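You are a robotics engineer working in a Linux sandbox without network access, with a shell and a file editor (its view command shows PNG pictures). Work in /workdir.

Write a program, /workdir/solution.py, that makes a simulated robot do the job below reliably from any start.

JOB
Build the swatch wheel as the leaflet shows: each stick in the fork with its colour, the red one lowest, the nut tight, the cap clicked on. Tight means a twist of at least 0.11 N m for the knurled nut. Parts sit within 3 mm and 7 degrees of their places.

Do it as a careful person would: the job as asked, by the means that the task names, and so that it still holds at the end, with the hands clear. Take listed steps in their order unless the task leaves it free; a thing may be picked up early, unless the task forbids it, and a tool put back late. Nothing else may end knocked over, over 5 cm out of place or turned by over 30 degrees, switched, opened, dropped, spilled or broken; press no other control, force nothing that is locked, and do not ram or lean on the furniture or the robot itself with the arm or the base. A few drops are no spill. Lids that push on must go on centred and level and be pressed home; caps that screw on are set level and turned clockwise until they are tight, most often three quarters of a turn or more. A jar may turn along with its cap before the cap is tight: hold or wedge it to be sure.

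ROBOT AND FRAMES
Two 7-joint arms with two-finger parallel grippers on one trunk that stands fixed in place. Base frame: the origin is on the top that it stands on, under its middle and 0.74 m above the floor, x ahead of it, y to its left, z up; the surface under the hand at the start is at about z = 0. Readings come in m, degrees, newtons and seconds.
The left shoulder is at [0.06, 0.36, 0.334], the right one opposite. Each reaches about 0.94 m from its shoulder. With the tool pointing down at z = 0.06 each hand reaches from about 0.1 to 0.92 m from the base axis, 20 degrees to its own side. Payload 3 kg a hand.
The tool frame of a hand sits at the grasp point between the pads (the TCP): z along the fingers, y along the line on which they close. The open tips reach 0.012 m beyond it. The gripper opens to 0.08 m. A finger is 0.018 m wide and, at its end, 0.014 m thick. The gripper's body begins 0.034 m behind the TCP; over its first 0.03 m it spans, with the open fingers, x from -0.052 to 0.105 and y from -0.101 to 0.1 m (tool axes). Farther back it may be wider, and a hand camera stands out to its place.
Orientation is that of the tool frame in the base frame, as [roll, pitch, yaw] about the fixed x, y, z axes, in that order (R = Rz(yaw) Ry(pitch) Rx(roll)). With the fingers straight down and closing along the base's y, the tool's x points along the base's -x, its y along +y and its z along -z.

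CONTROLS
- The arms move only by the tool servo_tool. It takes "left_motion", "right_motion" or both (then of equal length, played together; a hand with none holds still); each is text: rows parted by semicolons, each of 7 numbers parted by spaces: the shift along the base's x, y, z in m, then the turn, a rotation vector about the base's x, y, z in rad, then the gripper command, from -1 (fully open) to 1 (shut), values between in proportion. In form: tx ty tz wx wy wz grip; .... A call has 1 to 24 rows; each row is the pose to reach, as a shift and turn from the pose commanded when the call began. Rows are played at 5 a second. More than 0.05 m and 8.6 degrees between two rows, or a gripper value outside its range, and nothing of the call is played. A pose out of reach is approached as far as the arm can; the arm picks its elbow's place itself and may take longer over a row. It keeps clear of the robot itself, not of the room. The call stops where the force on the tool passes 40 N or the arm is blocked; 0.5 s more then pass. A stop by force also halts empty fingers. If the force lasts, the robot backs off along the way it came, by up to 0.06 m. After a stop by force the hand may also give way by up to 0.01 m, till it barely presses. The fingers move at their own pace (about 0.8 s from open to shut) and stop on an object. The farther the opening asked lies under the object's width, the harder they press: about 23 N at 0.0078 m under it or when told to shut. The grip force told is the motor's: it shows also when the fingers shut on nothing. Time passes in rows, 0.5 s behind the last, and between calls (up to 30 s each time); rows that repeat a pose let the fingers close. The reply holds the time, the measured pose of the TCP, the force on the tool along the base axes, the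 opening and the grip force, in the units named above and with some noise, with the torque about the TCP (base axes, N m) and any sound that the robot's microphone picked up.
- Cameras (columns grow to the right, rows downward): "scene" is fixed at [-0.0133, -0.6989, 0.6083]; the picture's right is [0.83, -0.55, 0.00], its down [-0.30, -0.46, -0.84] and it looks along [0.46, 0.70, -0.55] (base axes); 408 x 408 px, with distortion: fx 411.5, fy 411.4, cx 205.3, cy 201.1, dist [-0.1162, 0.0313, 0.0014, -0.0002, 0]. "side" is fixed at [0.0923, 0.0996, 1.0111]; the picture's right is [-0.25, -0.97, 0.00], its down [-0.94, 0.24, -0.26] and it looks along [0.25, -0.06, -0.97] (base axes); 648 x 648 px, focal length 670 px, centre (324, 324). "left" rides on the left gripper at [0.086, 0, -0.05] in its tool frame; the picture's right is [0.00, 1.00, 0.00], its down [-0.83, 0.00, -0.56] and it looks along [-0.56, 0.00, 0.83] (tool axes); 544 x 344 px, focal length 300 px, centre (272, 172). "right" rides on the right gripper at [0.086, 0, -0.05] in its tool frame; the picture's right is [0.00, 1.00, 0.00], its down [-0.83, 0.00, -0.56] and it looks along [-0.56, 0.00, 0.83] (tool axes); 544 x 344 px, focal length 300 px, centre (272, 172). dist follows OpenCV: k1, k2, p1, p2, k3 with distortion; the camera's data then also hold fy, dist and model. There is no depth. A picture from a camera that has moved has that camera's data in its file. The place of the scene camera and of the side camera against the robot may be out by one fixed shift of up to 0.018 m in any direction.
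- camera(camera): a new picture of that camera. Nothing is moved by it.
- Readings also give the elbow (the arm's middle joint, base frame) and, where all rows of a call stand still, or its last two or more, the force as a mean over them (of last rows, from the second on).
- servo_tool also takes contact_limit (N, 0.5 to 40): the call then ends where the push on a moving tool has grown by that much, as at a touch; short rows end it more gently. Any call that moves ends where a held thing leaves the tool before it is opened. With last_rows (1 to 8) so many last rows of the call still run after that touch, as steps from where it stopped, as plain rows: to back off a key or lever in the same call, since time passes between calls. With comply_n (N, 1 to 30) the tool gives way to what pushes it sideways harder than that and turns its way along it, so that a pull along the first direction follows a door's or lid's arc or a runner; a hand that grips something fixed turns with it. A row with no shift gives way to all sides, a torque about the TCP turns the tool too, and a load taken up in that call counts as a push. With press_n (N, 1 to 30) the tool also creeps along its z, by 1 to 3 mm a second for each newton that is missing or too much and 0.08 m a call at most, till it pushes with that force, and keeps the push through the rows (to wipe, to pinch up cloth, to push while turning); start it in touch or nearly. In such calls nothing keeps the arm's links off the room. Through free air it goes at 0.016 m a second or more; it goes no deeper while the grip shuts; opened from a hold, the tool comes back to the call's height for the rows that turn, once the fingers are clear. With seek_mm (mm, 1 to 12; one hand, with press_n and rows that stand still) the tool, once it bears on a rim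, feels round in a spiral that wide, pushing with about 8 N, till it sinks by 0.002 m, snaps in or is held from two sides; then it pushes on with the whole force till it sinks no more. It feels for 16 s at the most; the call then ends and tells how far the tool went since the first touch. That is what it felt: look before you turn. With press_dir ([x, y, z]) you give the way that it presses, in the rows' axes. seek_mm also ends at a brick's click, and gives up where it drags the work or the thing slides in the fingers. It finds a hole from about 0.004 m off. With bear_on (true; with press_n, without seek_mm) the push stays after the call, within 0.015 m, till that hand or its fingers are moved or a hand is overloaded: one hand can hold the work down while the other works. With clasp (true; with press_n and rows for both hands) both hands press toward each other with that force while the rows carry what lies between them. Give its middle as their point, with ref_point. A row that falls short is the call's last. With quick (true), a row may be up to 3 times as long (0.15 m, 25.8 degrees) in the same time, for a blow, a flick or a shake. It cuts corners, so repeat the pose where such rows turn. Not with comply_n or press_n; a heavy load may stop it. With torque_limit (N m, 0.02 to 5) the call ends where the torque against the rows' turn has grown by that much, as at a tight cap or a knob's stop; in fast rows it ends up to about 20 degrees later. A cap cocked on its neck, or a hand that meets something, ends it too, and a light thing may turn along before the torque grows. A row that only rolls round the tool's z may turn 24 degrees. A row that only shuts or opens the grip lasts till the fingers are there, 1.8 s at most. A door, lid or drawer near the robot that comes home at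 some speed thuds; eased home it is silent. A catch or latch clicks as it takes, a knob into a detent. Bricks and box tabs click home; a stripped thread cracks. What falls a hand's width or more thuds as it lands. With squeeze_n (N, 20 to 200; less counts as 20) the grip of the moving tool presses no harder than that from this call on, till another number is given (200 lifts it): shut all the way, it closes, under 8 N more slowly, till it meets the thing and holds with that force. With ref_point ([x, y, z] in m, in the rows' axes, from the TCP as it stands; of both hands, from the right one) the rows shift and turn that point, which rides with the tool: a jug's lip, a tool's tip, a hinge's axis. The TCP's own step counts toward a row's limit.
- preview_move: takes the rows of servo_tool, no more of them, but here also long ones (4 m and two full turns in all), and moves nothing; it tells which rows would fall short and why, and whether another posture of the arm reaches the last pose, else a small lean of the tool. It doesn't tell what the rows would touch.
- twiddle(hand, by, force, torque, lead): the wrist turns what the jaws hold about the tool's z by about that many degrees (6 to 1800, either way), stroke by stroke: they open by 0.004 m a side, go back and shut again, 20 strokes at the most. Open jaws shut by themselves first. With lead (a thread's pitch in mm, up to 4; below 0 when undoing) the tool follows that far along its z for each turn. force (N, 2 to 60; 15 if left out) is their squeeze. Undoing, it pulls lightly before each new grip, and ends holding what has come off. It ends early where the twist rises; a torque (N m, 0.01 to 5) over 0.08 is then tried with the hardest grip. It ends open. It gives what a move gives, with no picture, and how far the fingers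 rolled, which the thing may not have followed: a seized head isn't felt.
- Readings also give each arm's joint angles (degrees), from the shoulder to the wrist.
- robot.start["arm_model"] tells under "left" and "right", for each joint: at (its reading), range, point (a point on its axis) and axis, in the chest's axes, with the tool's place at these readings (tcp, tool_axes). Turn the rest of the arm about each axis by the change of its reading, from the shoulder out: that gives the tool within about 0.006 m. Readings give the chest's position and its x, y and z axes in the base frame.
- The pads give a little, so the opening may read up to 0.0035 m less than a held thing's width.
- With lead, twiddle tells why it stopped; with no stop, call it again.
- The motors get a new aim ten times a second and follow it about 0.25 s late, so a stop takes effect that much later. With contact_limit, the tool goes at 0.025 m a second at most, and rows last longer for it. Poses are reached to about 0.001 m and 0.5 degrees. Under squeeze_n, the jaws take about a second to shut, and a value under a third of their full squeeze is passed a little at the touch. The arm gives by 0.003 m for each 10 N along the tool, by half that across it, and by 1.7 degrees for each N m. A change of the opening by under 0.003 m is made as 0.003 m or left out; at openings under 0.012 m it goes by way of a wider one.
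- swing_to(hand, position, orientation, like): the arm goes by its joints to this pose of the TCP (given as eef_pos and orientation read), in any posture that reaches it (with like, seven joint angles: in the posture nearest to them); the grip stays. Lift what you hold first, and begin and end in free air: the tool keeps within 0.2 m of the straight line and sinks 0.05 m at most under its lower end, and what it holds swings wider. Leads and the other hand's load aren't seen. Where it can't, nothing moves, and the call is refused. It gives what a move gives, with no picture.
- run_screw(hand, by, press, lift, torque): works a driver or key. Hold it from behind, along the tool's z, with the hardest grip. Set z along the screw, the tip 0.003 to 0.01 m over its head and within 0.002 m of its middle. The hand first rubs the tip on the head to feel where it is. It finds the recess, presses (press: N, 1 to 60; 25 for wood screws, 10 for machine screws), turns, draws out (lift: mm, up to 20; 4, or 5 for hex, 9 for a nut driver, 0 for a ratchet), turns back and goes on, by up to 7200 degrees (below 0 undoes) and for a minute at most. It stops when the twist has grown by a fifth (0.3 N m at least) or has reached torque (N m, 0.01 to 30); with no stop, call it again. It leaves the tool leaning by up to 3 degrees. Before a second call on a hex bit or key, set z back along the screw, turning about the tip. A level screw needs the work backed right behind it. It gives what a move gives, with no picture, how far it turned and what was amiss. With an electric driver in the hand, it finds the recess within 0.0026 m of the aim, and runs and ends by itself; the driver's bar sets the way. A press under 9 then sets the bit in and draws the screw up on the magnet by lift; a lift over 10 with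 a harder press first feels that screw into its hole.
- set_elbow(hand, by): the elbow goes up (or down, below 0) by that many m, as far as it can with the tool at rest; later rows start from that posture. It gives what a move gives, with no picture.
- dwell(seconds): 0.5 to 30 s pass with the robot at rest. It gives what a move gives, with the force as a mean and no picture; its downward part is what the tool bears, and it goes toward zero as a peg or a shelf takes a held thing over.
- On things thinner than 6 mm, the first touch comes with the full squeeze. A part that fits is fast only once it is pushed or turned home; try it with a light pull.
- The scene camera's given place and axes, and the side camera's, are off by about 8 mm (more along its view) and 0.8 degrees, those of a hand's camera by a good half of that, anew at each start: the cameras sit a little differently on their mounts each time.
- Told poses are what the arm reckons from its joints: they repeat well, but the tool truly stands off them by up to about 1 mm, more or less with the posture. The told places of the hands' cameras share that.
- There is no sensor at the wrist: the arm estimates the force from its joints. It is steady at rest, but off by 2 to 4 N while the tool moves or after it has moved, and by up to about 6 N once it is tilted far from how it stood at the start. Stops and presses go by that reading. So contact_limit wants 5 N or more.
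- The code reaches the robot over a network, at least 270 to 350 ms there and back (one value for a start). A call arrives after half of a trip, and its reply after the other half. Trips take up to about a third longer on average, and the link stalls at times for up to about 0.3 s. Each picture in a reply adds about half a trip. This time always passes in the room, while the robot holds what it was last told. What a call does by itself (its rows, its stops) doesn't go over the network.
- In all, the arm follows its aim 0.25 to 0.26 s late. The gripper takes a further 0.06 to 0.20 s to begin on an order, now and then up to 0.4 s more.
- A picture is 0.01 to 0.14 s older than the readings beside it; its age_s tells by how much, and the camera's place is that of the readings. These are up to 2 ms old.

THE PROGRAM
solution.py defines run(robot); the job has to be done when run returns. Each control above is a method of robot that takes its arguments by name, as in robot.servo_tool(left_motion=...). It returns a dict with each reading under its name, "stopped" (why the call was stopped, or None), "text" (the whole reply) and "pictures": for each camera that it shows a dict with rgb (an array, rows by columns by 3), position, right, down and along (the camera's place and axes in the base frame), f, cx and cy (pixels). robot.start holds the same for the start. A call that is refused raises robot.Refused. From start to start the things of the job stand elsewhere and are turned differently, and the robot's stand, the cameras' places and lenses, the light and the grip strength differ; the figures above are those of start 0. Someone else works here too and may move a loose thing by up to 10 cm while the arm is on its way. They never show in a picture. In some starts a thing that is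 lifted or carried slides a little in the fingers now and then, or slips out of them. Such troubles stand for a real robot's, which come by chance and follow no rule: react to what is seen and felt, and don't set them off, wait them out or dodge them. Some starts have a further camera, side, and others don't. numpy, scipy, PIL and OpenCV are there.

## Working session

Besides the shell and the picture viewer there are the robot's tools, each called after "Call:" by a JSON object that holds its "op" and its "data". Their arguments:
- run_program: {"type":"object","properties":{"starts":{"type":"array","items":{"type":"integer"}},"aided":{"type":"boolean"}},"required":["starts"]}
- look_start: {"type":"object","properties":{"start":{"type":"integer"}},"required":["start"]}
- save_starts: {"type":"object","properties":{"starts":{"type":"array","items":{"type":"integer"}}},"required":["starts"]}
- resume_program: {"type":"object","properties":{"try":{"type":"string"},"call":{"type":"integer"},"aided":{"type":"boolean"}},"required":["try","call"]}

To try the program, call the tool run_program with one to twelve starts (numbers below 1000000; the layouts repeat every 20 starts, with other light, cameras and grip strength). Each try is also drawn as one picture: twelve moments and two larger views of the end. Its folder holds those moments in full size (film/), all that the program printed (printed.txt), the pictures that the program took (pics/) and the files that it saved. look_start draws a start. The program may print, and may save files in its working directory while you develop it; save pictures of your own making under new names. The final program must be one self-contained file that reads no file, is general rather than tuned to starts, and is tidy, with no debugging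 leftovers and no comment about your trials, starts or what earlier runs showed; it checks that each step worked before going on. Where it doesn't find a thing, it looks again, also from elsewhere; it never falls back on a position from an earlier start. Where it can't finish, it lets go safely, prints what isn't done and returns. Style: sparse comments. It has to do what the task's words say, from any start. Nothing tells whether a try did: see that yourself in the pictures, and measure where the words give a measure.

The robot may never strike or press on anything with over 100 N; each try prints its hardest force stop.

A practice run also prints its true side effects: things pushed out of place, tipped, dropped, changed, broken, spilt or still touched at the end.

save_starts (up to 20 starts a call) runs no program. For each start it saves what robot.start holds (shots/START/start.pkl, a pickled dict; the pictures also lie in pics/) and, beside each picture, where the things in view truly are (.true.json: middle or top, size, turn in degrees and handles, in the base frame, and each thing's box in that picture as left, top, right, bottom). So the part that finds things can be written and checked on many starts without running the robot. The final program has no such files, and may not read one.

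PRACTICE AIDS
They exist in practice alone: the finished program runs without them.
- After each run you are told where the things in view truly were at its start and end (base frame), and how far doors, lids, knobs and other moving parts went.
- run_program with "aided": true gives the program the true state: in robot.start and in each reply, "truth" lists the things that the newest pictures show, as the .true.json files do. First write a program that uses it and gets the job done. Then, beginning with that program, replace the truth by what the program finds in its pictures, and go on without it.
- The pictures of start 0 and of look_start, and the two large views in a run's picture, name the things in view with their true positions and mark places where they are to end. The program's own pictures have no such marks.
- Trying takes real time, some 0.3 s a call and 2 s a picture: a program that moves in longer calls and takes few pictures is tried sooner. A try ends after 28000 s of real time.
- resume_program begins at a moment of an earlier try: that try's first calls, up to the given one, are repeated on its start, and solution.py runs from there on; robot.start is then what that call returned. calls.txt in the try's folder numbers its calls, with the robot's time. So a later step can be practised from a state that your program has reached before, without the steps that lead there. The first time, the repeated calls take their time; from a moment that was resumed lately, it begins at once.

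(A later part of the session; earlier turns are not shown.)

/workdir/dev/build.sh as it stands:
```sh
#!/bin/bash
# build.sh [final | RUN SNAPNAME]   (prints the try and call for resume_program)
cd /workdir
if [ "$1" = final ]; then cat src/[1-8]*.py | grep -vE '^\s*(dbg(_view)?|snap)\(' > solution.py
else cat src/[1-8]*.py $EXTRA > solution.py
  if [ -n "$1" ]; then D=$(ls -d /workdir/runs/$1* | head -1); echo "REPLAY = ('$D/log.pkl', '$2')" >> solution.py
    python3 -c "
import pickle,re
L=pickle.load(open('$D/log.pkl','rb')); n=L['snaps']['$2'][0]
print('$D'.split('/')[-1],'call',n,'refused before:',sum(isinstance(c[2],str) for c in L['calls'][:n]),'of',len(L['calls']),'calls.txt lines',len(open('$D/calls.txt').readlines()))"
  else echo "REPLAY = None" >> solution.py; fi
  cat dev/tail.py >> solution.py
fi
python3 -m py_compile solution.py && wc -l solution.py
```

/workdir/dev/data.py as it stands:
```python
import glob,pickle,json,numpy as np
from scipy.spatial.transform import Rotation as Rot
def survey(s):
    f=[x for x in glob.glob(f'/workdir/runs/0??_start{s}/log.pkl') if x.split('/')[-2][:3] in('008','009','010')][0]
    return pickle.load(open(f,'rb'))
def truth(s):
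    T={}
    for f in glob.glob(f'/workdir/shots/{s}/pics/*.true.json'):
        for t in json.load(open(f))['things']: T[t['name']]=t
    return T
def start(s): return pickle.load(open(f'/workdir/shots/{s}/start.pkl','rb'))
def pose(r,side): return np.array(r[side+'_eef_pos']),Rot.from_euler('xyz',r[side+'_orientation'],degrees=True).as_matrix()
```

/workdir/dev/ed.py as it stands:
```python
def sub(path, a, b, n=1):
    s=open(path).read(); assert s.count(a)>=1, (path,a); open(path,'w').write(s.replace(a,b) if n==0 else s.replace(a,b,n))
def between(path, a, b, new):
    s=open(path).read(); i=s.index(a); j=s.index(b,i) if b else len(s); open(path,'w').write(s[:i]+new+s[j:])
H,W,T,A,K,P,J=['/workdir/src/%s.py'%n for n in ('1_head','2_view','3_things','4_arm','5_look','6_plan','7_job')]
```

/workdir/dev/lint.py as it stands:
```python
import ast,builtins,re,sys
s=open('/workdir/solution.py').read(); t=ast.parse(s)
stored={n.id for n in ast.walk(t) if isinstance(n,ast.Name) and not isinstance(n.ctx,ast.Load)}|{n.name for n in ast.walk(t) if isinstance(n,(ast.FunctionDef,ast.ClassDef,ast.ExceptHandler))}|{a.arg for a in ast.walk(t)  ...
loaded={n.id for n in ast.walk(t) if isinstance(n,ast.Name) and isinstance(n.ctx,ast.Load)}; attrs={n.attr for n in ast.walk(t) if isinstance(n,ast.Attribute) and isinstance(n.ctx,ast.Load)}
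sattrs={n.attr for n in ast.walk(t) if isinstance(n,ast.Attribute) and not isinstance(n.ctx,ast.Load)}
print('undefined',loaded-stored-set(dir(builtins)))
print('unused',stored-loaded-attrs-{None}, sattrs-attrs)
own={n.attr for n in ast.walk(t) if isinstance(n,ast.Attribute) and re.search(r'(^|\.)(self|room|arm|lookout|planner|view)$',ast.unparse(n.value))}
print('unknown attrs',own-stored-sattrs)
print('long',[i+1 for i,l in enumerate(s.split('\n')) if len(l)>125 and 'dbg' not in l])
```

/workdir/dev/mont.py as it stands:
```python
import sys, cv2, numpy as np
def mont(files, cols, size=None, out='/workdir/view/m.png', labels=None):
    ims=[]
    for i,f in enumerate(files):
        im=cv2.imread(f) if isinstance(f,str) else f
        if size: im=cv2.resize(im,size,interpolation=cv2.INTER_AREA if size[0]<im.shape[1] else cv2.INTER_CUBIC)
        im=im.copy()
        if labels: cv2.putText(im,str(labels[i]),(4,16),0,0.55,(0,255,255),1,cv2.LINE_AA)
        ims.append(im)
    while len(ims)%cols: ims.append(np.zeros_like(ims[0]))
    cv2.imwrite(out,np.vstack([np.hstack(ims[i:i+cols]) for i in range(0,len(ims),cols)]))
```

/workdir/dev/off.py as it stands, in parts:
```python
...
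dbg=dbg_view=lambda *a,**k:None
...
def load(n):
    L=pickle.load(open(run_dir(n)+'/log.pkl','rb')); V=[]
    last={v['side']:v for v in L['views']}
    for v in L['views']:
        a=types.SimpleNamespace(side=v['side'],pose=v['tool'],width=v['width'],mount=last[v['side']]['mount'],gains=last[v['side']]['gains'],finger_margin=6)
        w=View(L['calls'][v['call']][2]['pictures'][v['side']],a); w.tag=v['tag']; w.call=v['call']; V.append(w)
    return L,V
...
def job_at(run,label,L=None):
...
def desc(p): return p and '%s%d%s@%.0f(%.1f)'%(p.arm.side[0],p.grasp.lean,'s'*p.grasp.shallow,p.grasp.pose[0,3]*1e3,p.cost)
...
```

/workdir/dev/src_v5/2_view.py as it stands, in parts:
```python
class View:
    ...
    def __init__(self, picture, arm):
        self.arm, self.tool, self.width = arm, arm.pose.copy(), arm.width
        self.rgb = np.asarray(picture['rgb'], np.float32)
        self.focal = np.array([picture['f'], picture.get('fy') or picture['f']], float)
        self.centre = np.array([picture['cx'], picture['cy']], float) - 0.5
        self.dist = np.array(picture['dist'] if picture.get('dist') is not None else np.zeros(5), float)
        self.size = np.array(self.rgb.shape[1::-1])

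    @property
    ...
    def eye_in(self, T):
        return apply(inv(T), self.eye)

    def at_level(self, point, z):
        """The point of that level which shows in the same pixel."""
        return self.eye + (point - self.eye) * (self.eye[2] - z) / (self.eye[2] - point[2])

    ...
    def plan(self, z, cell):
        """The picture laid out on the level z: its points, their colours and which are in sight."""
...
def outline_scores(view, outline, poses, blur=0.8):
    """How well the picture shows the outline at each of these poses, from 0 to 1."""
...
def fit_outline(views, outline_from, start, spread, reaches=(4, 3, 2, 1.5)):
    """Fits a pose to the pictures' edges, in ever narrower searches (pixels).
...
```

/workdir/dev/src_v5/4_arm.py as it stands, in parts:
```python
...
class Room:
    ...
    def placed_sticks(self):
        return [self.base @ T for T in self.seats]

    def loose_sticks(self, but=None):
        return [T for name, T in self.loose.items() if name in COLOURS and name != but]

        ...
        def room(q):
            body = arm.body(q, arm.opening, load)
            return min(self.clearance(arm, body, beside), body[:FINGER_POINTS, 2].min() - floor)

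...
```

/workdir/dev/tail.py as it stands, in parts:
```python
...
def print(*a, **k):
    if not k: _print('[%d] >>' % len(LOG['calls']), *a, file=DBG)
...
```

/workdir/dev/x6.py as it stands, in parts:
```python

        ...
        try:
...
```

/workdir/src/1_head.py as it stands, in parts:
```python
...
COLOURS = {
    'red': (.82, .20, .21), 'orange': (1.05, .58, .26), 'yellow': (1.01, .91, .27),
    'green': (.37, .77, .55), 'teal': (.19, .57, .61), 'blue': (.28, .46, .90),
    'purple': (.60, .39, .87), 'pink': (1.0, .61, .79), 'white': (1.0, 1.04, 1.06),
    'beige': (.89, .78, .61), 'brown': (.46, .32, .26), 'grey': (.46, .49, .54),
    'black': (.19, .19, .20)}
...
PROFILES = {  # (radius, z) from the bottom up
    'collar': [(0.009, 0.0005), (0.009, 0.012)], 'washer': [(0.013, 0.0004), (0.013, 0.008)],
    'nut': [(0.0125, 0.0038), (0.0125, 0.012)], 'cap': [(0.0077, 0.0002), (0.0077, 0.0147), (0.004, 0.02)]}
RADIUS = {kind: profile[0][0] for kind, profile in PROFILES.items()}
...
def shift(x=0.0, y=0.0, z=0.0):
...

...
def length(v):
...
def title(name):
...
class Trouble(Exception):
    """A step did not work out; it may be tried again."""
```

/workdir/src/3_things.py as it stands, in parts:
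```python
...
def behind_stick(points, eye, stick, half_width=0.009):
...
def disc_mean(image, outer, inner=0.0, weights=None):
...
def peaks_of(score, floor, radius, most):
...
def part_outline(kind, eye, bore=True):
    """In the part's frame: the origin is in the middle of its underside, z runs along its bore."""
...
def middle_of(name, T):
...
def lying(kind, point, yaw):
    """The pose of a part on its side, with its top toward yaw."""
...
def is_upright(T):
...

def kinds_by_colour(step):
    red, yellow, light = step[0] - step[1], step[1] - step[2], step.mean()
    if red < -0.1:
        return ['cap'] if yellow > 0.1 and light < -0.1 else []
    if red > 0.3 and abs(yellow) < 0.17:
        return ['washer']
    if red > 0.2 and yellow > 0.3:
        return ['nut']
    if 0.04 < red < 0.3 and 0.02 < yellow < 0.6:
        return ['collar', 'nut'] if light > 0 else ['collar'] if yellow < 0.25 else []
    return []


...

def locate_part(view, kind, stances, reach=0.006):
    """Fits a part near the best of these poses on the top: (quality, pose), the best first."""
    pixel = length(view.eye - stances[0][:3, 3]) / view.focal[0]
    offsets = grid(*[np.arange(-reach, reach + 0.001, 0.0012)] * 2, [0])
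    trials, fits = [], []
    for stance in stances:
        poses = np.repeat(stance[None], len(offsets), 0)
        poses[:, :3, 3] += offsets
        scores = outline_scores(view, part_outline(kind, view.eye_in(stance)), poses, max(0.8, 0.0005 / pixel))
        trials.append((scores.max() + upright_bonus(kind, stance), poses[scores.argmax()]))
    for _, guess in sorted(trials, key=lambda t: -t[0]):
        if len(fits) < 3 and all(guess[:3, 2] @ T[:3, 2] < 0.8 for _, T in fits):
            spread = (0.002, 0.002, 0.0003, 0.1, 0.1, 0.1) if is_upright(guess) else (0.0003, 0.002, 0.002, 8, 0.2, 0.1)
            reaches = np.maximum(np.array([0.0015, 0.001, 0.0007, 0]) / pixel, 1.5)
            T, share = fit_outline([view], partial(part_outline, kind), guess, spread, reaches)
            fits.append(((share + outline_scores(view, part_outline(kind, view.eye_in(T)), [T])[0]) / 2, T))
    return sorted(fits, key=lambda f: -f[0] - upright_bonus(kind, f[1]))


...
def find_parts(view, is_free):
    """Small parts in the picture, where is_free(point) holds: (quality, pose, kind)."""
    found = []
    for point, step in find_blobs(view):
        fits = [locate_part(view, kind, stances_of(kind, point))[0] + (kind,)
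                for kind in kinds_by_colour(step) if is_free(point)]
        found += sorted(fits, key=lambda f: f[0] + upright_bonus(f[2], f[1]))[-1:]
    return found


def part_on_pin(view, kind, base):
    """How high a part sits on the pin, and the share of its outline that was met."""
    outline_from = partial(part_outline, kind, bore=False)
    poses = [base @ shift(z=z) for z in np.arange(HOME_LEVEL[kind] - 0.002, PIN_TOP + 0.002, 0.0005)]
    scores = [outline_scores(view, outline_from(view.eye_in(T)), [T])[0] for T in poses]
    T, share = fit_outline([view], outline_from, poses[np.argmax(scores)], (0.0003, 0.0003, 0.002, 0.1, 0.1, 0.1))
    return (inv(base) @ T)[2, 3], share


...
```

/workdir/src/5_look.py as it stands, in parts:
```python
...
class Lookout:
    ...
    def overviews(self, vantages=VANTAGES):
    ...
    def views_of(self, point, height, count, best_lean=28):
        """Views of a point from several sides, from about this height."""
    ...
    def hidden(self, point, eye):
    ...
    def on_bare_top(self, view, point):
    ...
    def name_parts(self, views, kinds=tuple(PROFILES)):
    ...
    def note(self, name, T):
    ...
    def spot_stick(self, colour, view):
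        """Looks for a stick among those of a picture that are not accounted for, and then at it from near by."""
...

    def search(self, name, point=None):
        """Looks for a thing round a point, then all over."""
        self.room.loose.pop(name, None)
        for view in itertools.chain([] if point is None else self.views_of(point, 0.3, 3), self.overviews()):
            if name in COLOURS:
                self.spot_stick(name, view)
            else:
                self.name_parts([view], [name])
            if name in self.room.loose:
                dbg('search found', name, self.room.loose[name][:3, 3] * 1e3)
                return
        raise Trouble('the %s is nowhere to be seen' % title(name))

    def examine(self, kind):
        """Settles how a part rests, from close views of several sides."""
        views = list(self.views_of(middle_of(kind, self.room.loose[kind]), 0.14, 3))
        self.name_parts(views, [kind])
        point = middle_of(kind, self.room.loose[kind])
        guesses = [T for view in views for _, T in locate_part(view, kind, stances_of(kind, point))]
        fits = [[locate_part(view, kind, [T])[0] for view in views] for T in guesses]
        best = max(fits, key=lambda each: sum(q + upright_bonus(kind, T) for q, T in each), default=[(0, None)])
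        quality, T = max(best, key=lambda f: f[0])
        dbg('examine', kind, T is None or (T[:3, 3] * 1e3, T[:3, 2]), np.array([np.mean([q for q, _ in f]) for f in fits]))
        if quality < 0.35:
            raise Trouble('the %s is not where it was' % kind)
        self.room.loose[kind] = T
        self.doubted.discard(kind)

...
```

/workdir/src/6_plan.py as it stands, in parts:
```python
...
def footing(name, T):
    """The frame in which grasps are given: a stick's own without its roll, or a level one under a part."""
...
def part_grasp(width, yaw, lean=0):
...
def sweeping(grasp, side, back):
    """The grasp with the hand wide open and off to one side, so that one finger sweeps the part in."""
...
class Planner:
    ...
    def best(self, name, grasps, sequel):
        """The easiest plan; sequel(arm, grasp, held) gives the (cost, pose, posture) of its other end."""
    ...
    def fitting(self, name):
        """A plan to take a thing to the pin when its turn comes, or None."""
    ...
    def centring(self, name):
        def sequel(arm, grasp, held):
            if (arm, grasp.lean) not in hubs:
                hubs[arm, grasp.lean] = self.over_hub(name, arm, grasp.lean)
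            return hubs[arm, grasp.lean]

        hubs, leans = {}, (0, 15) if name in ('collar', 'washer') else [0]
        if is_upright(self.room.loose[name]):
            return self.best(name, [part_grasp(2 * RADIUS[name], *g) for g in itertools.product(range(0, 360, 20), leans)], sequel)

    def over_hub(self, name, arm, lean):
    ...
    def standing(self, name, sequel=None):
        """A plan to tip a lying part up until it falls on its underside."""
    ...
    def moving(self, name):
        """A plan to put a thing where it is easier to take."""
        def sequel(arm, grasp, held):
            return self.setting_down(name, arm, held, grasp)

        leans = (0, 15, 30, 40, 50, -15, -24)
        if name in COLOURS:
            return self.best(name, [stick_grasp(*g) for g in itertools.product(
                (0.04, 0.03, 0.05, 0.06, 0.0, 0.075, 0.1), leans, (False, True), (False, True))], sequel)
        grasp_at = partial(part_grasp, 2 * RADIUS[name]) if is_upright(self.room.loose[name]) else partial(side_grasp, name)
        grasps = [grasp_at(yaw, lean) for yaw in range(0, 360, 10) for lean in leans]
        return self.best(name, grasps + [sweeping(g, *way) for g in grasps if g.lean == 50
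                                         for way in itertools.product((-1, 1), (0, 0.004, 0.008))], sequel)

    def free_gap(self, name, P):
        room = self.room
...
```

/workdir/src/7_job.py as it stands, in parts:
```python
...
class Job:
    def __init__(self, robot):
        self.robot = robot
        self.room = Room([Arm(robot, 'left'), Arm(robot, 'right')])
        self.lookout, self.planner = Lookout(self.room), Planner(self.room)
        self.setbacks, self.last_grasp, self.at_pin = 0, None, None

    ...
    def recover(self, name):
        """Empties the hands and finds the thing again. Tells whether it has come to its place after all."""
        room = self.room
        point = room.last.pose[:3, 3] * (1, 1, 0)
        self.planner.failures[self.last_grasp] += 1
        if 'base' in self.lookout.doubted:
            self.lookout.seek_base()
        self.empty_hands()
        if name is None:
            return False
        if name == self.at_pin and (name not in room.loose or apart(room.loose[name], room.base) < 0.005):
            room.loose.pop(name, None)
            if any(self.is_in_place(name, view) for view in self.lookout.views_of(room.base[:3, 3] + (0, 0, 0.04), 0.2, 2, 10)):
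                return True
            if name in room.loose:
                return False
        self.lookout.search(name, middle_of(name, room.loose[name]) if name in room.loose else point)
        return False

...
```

View /workdir/view/a.png

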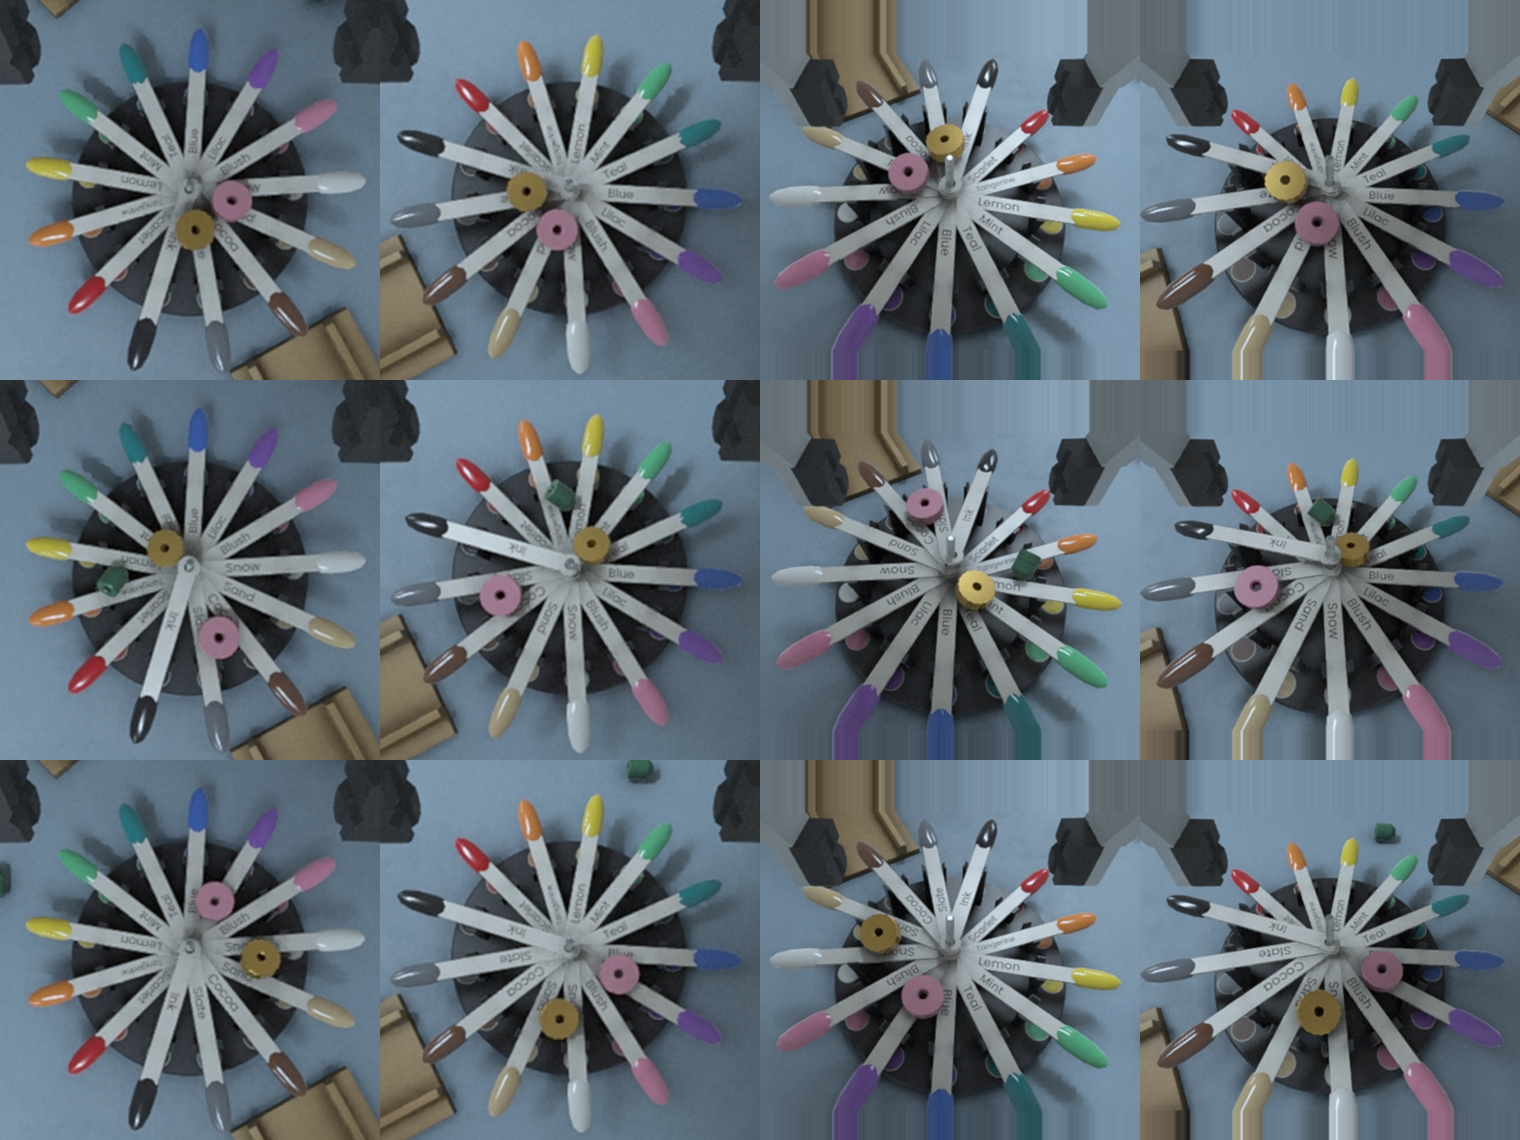

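```bash
cd /workdir/dev; python3 - <<'EOF'
from ed import *
between(T,'def kinds_by_colour(','def locate_part(','''def looks_like(kind, step):
    """Whether a part may have this colour, given as a logarithm against that of the top."""
    red, yellow, light = step[..., 0] - step[..., 1], step[..., 1] - step[..., 2], step.mean(-1)
    brass = (red > 0.2) & (yellow > 0.3)
    pale = (abs(red - 0.17) < 0.13) & (abs(yellow - 0.31) < 0.29) & ~brass
    return {'collar': pale & ((light > 0) | (yellow < 0.25)), 'washer': (red > 0.3) & (abs(yellow) < 0.17),
            'nut': brass | (pale & (light > 0)), 'cap': (red < -0.1) & (yellow > 0.1) & (light < -0.1)}[kind]


def stances_of(kind, point, level=0.0):
    """How a part may rest under this point, on that level."""
    return shift(z=level) @ ([shift(*point[:2])] + [lying(kind, point, yaw) for yaw in range(0, 360, 10 if kind == 'cap' else 20)])


''')
sub(T,'''                for kind in kinds_by_colour(step) if is_free(point)]''','''                for kind in PROFILES if looks_like(kind, step) and is_free(point)]''')
sub(T,'''def part_on_pin(''','''def find_stray_parts(view, kind, is_new):
    """What looks like this part on any ground, taken to lie at a middling height: (quality, pose)."""
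    cell, level = 0.0015, 0.025
    points, rgb, seen = view.plan(level + 0.009, cell)
    log = np.log(rgb + 5)
    like = looks_like(kind, cv2.GaussianBlur(log, (0, 0), 1) - np.median(log[seen], 0)) & seen
    inner, outer = (RADIUS[kind] - 0.002) / cell, (RADIUS[kind] + 0.003) / cell
    step = length(disc_mean(log, inner) - disc_mean(log, outer + 4, outer))
    peaks = peaks_of(disc_mean(like.astype(np.float32), inner) ** 2 * np.minimum(step, 0.5), 0.04, outer, 40)
    return [locate_part(view, kind, stances_of(kind, points[p], level))[0] for p in peaks if is_new(points[p])]


def settle_part(views, kind, guess):
    """Settles the height of a part that the first view shows at guess: (pose, share met)."""
    middle = middle_of(kind, guess)
    poses = [shift(*(views[0].at_level(middle, z) - middle)) @ guess for z in np.arange(0.004, 0.072, 0.001)]
    scores = sum(outline_scores(view, part_outline(kind, view.eye_in(guess)), poses, 1.5) for view in views)
    return fit_outline(views, partial(part_outline, kind), poses[scores.argmax()], (0.002, 0.002, 0.002, 4, 4, 0.1))


def part_on_pin(''')
sub(K,'''    def search(self, name''','''    def spot_part(self, kind, view):
        """Looks for a part on the top, and then on the wheel and the racks."""
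        def is_new(point):
            below = view.at_level(point, 0.009)
            return not self.on_bare_top(view, below) and not self.hidden(below, view.eye)

        self.name_parts([view], [kind])
        found = [] if kind in self.room.loose else find_stray_parts(view, kind, is_new)
        for quality, guess in sorted(found, key=lambda f: -f[0])[:2]:
            if quality > 0.55:
                views = [view] + list(self.views_of(middle_of(kind, guess), 0.2, 2, 10))
                T, share = settle_part(views, kind, guess)
                dbg('spot', kind, quality, middle_of(kind, T) * 1e3, T[:3, 2], share)
                if len(views) > 1 and share > 0.5:
                    return self.note(kind, T)

    def search(self, name''')
sub(K,'''            if name in COLOURS:
                self.spot_stick(name, view)
            else:
                self.name_parts([view], [name])
''','''            (self.spot_stick if name in COLOURS else self.spot_part)(name, view)
''')
sub(K,'''        point = middle_of(kind, self.room.loose[kind])
        guesses = [T for view in views for _, T in locate_part(view, kind, stances_of(kind, point))]
''','''        point, level = middle_of(kind, self.room.loose[kind]), footing(kind, self.room.loose[kind])[2, 3]
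        stances = stances_of(kind, point, level * (level > 0.003))
        guesses = [T for view in views for _, T in locate_part(view, kind, stances)]
''')
EOF
cat > t47.py <<'EOF'
from off import *
import sys
ims=[]
for run,label,kinds in [(r,'washer',('washer','nut','cap')) for r in ('044','045','046')]+[('043_start122','collar',['collar'])]:
    L,V=load(run); job=job_at('042_start112' if label=='washer' else run,label); room=job.room; lk=job.lookout
    W=V[-6:] if label=='washer' else [v for v in V if 300<v.call<310]
    for kind in kinds:
        room.loose.pop(kind,None)
        for v in W[:3]:
            def is_new(point):
                below = v.at_level(point, 0.009)
                return not lk.on_bare_top(v, below) and not lk.hidden(below, v.eye)
            t=time.time(); F=sorted(find_stray_parts(v,kind,is_new),key=lambda f:-f[0]); s='%s %s n=%d %.0fs'%(run[:3],kind,len(F),time.time()-t)
            for q,G in F[:3]:
                vs=[v]+[w for w in W[::-1] if w is not v][:2]; T,sh=settle_part(vs,kind,G)
                s+=' | q%.2f sh%.2f %s up%.1f'%(q,sh,(middle_of(kind,T)*1e3).round().astype(int),T[2,2])
            print(s)
EOF
python3 t47.py
```

```text
044 washer n=9 2s | q0.73 sh0.87 [383 -25  48] up1.0 | q0.66 sh0.39 [267   1  25] up0.0 | q0.61 sh0.30 [278  -1  24] up0.1
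044 washer n=6 1s | q0.82 sh0.38 [266  -1  24] up0.0 | q0.63 sh0.90 [383 -25  48] up1.0 | q0.61 sh0.30 [471 -26  42] up-0.0
044 washer n=5 1s | q0.79 sh0.44 [266   1  25] up0.0 | q0.61 sh0.37 [366 -19  38] up-0.0 | q0.61 sh0.92 [383 -25  48] up1.0
044 nut n=36 7s | q0.78 sh0.45 [330  60  33] up0.0 | q0.78 sh0.59 [304  38  21] up0.0 | q0.77 sh0.48 [280  50  26] up0.1
044 nut n=34 6s | q0.80 sh0.49 [325  60  24] up0.1 | q0.77 sh0.40 [306  36  26] up-0.0 | q0.77 sh0.37 [280  49  26] up0.0
044 nut n=40 9s | q0.78 sh0.48 [279  51  25] up0.1 | q0.77 sh0.81 [ 382 -141   39] up-0.0 | q0.69 sh0.65 [405 -90  55] up-0.0
044 cap n=2 1s | q0.69 sh0.50 [358  98  30] up-0.0 | q0.67 sh0.49 [358  98  30] up0.0
044 cap n=3 1s | q0.68 sh0.49 [359  96  34] up0.1 | q0.65 sh0.44 [356 105  29] up0.0 | q0.60 sh0.40 [356 105  28] up0.0
044 cap n=2 1s | q0.73 sh0.48 [358  97  33] up0.1 | q0.70 sh0.42 [359  96  34] up0.1
045 washer n=11 2s | q0.66 sh0.39 [268   1  21] up-0.1 | q0.62 sh0.27 [470 -24  37] up0.1 | q0.61 sh0.90 [351 -44  52] up1.0
045 washer n=8 2s | q0.80 sh0.43 [266   0  25] up-0.1 | q0.73 sh0.49 [275   2  24] up-0.0 | q0.66 sh0.89 [351 -44  51] up1.0
045 washer n=5 1s | q0.78 sh0.50 [266   1  24] up-0.0 | q0.62 sh0.90 [351 -44  51] up1.0 | q0.60 sh0.33 [350 -27  55] up0.0
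045 nut n=36 7s | q0.93 sh0.87 [369  22  39] up1.0 | q0.76 sh0.47 [279  47  26] up-0.1 | q0.71 sh0.44 [287  48  26] up0.0
045 nut n=35 7s | q0.99 sh0.82 [369  22  38] up1.0 | q0.83 sh0.48 [306  36  26] up-0.0 | q0.80 sh0.50 [329  62  24] up-0.0
045 nut n=40 8s | q0.91 sh0.86 [369  22  38] up1.0 | q0.78 sh0.81 [ 382 -145   22] up-0.0 | q0.73 sh0.48 [280  50  26] up0.1
045 cap n=7 2s | q0.78 sh0.62 [326  33  34] up0.0 | q0.75 sh0.61 [326  33  34] up0.0 | q0.70 sh0.48 [357  98  32] up0.0
045 cap n=6 2s | q0.89 sh0.69 [329  34  34] up0.0 | q0.88 sh0.66 [329  34  34] up0.0 | q0.67 sh0.50 [358  96  35] up0.0
045 cap n=6 2s | q0.84 sh0.66 [329  34  35] up-0.0 | q0.84 sh0.64 [329  34  34] up-0.0 | q0.81 sh0.68 [329  34  34] up0.0
046 washer n=8 1s | q0.75 sh0.86 [405  11  41] up1.0 | q0.66 sh0.36 [269   1  24] up-0.1 | q0.60 sh0.37 [276  -1  23] up0.1
046 washer n=8 2s | q0.80 sh0.43 [266   0  25] up-0.0 | q0.78 sh0.92 [405  11  41] up1.0 | q0.63 sh0.41 [406  -9  35] up0.1
046 washer n=5 1s | q0.80 sh0.91 [405  11  41] up1.0 | q0.78 sh0.47 [265   1  23] up-0.0 | q0.69 sh0.49 [407  -8  36] up0.0
046 nut n=36 7s | q0.80 sh0.85 [397 -38  48] up1.0 | q0.79 sh0.50 [326  61  24] up-0.1 | q0.78 sh0.49 [282  49  28] up0.1
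046 nut n=35 7s | q0.79 sh0.49 [325  60  24] up0.1 | q0.79 sh0.86 [397 -38  48] up1.0 | q0.78 sh0.48 [302  38  19] up-0.1
046 nut n=40 8s | q0.77 sh0.86 [397 -38  48] up1.0 | q0.72 sh0.47 [279  46  26] up-0.1 | q0.71 sh0.56 [ 377 -130   54] up-0.0
046 cap n=2 1s | q0.67 sh0.49 [359  96  35] up0.0 | q0.61 sh0.35 [357 104  31] up0.0
046 cap n=3 1s | q0.70 sh0.51 [359  96  34] up0.1 | q0.65 sh0.44 [356 105  28] up0.0 | q0.47 sh0.27 [354 111  21] up1.0
046 cap n=2 1s | q0.71 sh0.48 [358  98  30] up-0.0 | q0.60 sh0.42 [357 107  28] up0.1
043 collar n=29 6s | q0.76 sh0.30 [ 368 -216    6] up-0.0 | q0.65 sh0.70 [ 302 -134   18] up1.0 | q0.65 sh0.71 [ 302 -134   18] up1.0
043 collar n=40 8s | q0.68 sh0.47 [ 302 -133   23] up-0.1 | q0.59 sh0.47 [ 303 -134   24] up0.0 | q0.58 sh0.38 [275 -88   8] up-0.1
043 collar n=37 7s | q0.99 sh0.71 [ 302 -134   18] up1.0 | q0.99 sh0.72 [ 302 -134   18] up1.0 | q0.98 sh0.71 [ 302 -134   18] up1.0
```

```bash
cd /workdir/dev; python3 - <<'EOF'
from ed import *
between(T,'def find_stray_parts(','def settle_part(','''def find_stray_parts(view, kind, is_new):
    """Poses of what looks like this part on any ground, taken to lie at a middling height."""
    cell, level = 0.0015, 0.025
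    points, rgb, seen = view.plan(level + 0.009, cell)
    log = np.log(rgb + 5)
    like = looks_like(kind, cv2.GaussianBlur(log, (0, 0), 1) - np.median(log[seen], 0)) & seen
    inner, outer = (RADIUS[kind] - 0.002) / cell, (RADIUS[kind] + 0.003) / cell
    step = length(disc_mean(log, inner) - disc_mean(log, outer + 4, outer))
    peaks = peaks_of(disc_mean(like.astype(np.float32), inner) ** 2 * np.minimum(step, 0.5), 0.04, outer, 40)
    return [locate_part(view, kind, stances_of(kind, points[p], level)[:None if kind == 'cap' else 1])[0][1]
            for p in peaks if is_new(view, points[p])]


''')
between(K,'    def spot_part(','    def examine(','''    def spot_part(self, kind, views):
        """Looks for a part that has come to lie on the wheel or on a rack, and then at it from near by."""
        def is_new(view, point):
            below = view.at_level(point, 0.0)
            tips = [T @ shift(0.093) for T in room.placed_sticks() + room.loose_sticks()]
            return not self.hidden(below, view.eye) and not any(behind_stick(below[None], view.eye, T) for T in tips)

        room = self.room
        fits = [settle_part([view] + [v for v in views if v is not view], kind, guess)
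                for view in views for guess in find_stray_parts(view, kind, is_new)]
        dbg('strays', *[(round(s, 2), (T[:3, 3] * 1e3).round()) for T, s in sorted(fits, key=lambda f: -f[1])[:5]])
        guess, share = max(fits, key=lambda f: f[1], default=(None, 0))
        near = list(self.views_of(middle_of(kind, guess), 0.17, 3, 10)) if share > 0.5 else []
        if len(near) > 1:
            T, share = settle_part(near, kind, guess)
            dbg('spot', kind, middle_of(kind, T) * 1e3, T[:3, 2], share)
            if share > 0.5:
                self.note(kind, T)

    def search(self, name, point=None):
        """Looks for a thing round a point, then all over."""
        self.room.loose.pop(name, None)
        for views in ([] if point is None else self.views_of(point, 0.3, 3), self.overviews()):
            seen = []
            for view in views:
                seen.append(view)
                if name in COLOURS:
                    self.spot_stick(name, view)
                else:
                    self.name_parts([view], [name])
                if name in self.room.loose:
                    break
            if name in PROFILES and name not in self.room.loose:
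                self.spot_part(name, seen)
            if name in self.room.loose:
                dbg('search found', name, self.room.loose[name][:3, 3] * 1e3)
                return
        raise Trouble('the %s is nowhere to be seen' % title(name))

''')
sub(P,'''        grasps = [grasp_at(yaw, lean) for yaw in range(0, 360, 10) for lean in leans]
        return self.best(name, grasps + [sweeping(g, *way) for g in grasps if g.lean == 50
                                         for way in itertools.product((-1, 1), (0, 0.004, 0.008))], sequel)
''','''        grasps = [grasp_at(yaw, lean) for yaw in range(0, 360, 10) for lean in leans]
        raised = [g._replace(cost=g.cost + 1, pose=shift(z=0.003) @ g.pose) for g in grasps if g.lean == 0]
        swept = [sweeping(g, *way) for g in grasps if g.lean == 50 for way in itertools.product((-1, 1), (0, 0.004, 0.008))]
        return self.best(name, grasps + raised + swept, sequel)
''')
sub(J,"self.setbacks, self.last_grasp, self.at_pin = 0, None, None","self.setbacks, self.last_grasp, self.at_pin, self.last_seen = 0, None, None, None")
sub(J,'''        point = room.last.pose[:3, 3] * (1, 1, 0)
''','''        if room.last.holds or self.setbacks == 1:
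            self.last_seen = room.last.pose[:3, 3] * (1, 1, 0)
''')
sub(J,"if name in room.loose else point)","if name in room.loose else self.last_seen)")
EOF
cat > t47.py <<'EOF'
from off import *
import off
off.dbg=print
for run,label,kinds in [(r,'washer',('washer','nut','cap')) for r in ('044','045','046')]+[('043_start122','collar',['collar'])]:
    L,V=load(run); job=job_at('042_start112' if label=='washer' else run,label); room=job.room; lk=job.lookout
    W=V[-6:] if label=='washer' else [v for v in V if 300<v.call<310]
    lk.views_of=lambda *a:W[-3:]
    for kind in kinds:
        room.loose.pop(kind,None); t=time.time()
        lk.spot_part(kind,W[:3])
        if kind in room.loose:
            pl=job.planner; print('   ',run,kind,'%.0fs'%(time.time()-t),'fit',desc(pl.fitting(kind)),'stand',None if is_upright(room.loose[kind]) else desc(pl.standing(kind)),'move',desc(pl.moving(kind)),'%.0fs'%(time.time()-t))
        room.loose.pop(kind,None)
EOF
python3 t47.py | sed 's/array//g; s/ \+/ /g' | cut -c1-150
```

```text
 l [424. 445.8 348.4] w 0.0801 F [0. 0. 0.] q [-13.8 -31.7 0.5 147.2 0.3 64.5 -13.4] 
 r [535. 7.4 259.5] w 0.0801 F [0. 0. 0.] q [ 33. 13.2 5. 112.4 -1.4 54.5 38.6] 
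strays (0.94, ([383., -25., 43.])) (0.94, ([383., -25., 44.])) (0.93, ([383., -25., 43.])) (0.38, ([368., -21., 46.])) (0.38, ([369., -20., 41.]))
spot washer [383.15 -25.05 48.02] [0.16 0.06 0.98] 0.8981920805153876
 044 washer 2s fit l0@0(0.0) stand None move l0@0(0.0) 2s
strays (0.97, ([352., -21., 48.])) (0.97, ([352., -21., 48.])) (0.96, ([352., -21., 47.])) (0.96, ([352., -21., 47.])) (0.4, ([408., 189., 2.]))
spot nut [352.53 -20.77 54.57] [ 0.09 -0.14 0.99] 0.8720597910060448
 044 nut 11s fit l0@0(0.0) stand None move l0@0(0.0) 11s
strays (0.93, ([576., 39., 4.])) (0.92, ([575., 39., 6.]))
spot cap [568.03 43.55 4.81] [-0.92 0.4 0.01] 0.8923699851273329
 044 cap 1s fit None stand None move None 4s
 l [424. 445.8 348.4] w 0.0801 F [0. 0. 0.] q [-13.8 -31.7 0.5 147.2 0.3 64.5 -13.4] 
 r [535. 7.4 259.5] w 0.0801 F [0. 0. 0.] q [ 33. 13.2 5. 112.4 -1.4 54.5 38.6] 
strays (0.97, ([351., -45., 48.])) (0.97, ([351., -45., 48.])) (0.97, ([351., -45., 48.])) (0.45, ([347., -31., 42.])) (0.45, ([347., -32., 40.]))
spot washer [350.8 -44.29 51.4 ] [ 0.08 -0.06 0.99] 0.9133519448776737
 045 washer 2s fit None stand None move l50@-8(4.4) 9s
strays (0.9, ([369., 22., 33.])) (0.89, ([369., 22., 33.])) (0.89, ([369., 22., 33.])) (0.49, ([408., 188., 5.])) (0.42, ([ 306., -126., 4.]))
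spot nut [369.29 21.82 38.4 ] [-0.22 0.06 0.97] 0.824643856111922
 045 nut 10s fit None stand None move r15@0(0.8) 14s
strays (0.82, ([320., 31., 38.])) (0.81, ([319., 32., 35.])) (0.8, ([320., 31., 38.])) (0.8, ([320., 31., 40.])) (0.79, ([319., 32., 36.]))
spot cap [330.44 33.99 34.26] [ 0.99 0.14 -0.06] 0.6050030252837376
 045 cap 5s fit None stand None move l15@0(2.8) 7s
 l [424. 445.8 348.4] w 0.0801 F [0. 0. 0.] q [-13.8 -31.7 0.5 147.2 0.3 64.5 -13.4] 
 r [535. 7.4 259.5] w 0.0801 F [0. 0. 0.] q [ 33. 13.2 5. 112.4 -1.4 54.5 38.6] 
strays (0.97, ([406., 12., 37.])) (0.96, ([406., 12., 37.])) (0.96, ([406., 12., 37.])) (0.42, ([400., 27., 32.])) (0.42, ([400., 26., 35.]))
spot washer [405.41 11.4 41.47] [-0.04 -0.02 1. ] 0.8923275715561543
 046 washer 2s fit None stand None move l0@0(1.0) 3s
strays (0.95, ([398., -39., 41.])) (0.93, ([398., -39., 41.])) (0.93, ([398., -39., 41.])) (0.43, ([407., 184., 10.])) (0.42, ([374., -31., 32.]))
spot nut [396.6 -37.59 48.09] [0.23 0.08 0.97] 0.8879381326917278
 046 nut 10s fit None stand None move r30@0(1.8) 13s
strays (1.0, ([296., 142., 7.])) (1.0, ([296., 142., 7.])) (0.99, ([296., 142., 7.])) (0.99, ([296., 141., 7.])) (0.65, ([302., 147., -1.]))
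spot cap [303.5 147.63 8.09] [ 0.73 0.68 -0.04] 0.9348381537392212
 046 cap 3s fit None stand r-22@2(0.4) move r0@0(0.2) 12s
 l [494.2 262.9 292.1] w 0.08 F [0. 0. 0.] q [ 8.4 -14.9 4.1 141.2 1.3 53.6 11.6] 
 r [ 595.7 -210. 309.5] w 0.08 F [0. 0. 0.] q [ 10.7 2.7 5. 118.7 -0.3 58.6 15.8] 
strays (0.72, ([ 302., -134., 12.])) (0.71, ([ 302., -134., 12.])) (0.71, ([ 302., -134., 12.])) (0.71, ([ 302., -134., 12.])) (0.71, ([ 302., -134., 
spot collar [ 301.77 -133.82 17.96] [ 0.01 -0.01 1. ] 0.7088235239642968
 043_start122 collar 12s fit l0@0(0.2) stand None move l15@0(0.8) 23s
```

```bash
cd /workdir/dev; python3 - <<'EOF'
from ed import *
sub(P,'''        if is_upright(self.room.loose[name]):
            return self.best(name, [part_grasp(2 * RADIUS[name], *g) for g in itertools.product(range(0, 360, 20), leans)], sequel)
''','''        grasps = [part_grasp(2 * RADIUS[name], yaw, lean) for yaw in range(0, 360, 20) for lean in leans]
        return self.best(name, grasps, sequel) if self.room.loose[name][2, 2] > 0.996 else None
''')
sub(W,"        self.size = np.array(self.rgb.shape[1::-1])\n","")
EOF
grep -n "\.size\b" ../src/*.py; cd ..; dev/build.sh final; python3 dev/lint.py; EXTRA=dev/x6.py dev/build.sh
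```

```text
1828 solution.py
undefined set()
unused {'_', '__init__'} set()
unknown attrs set()
long [563, 1050, 1783]
1946 solution.py
```

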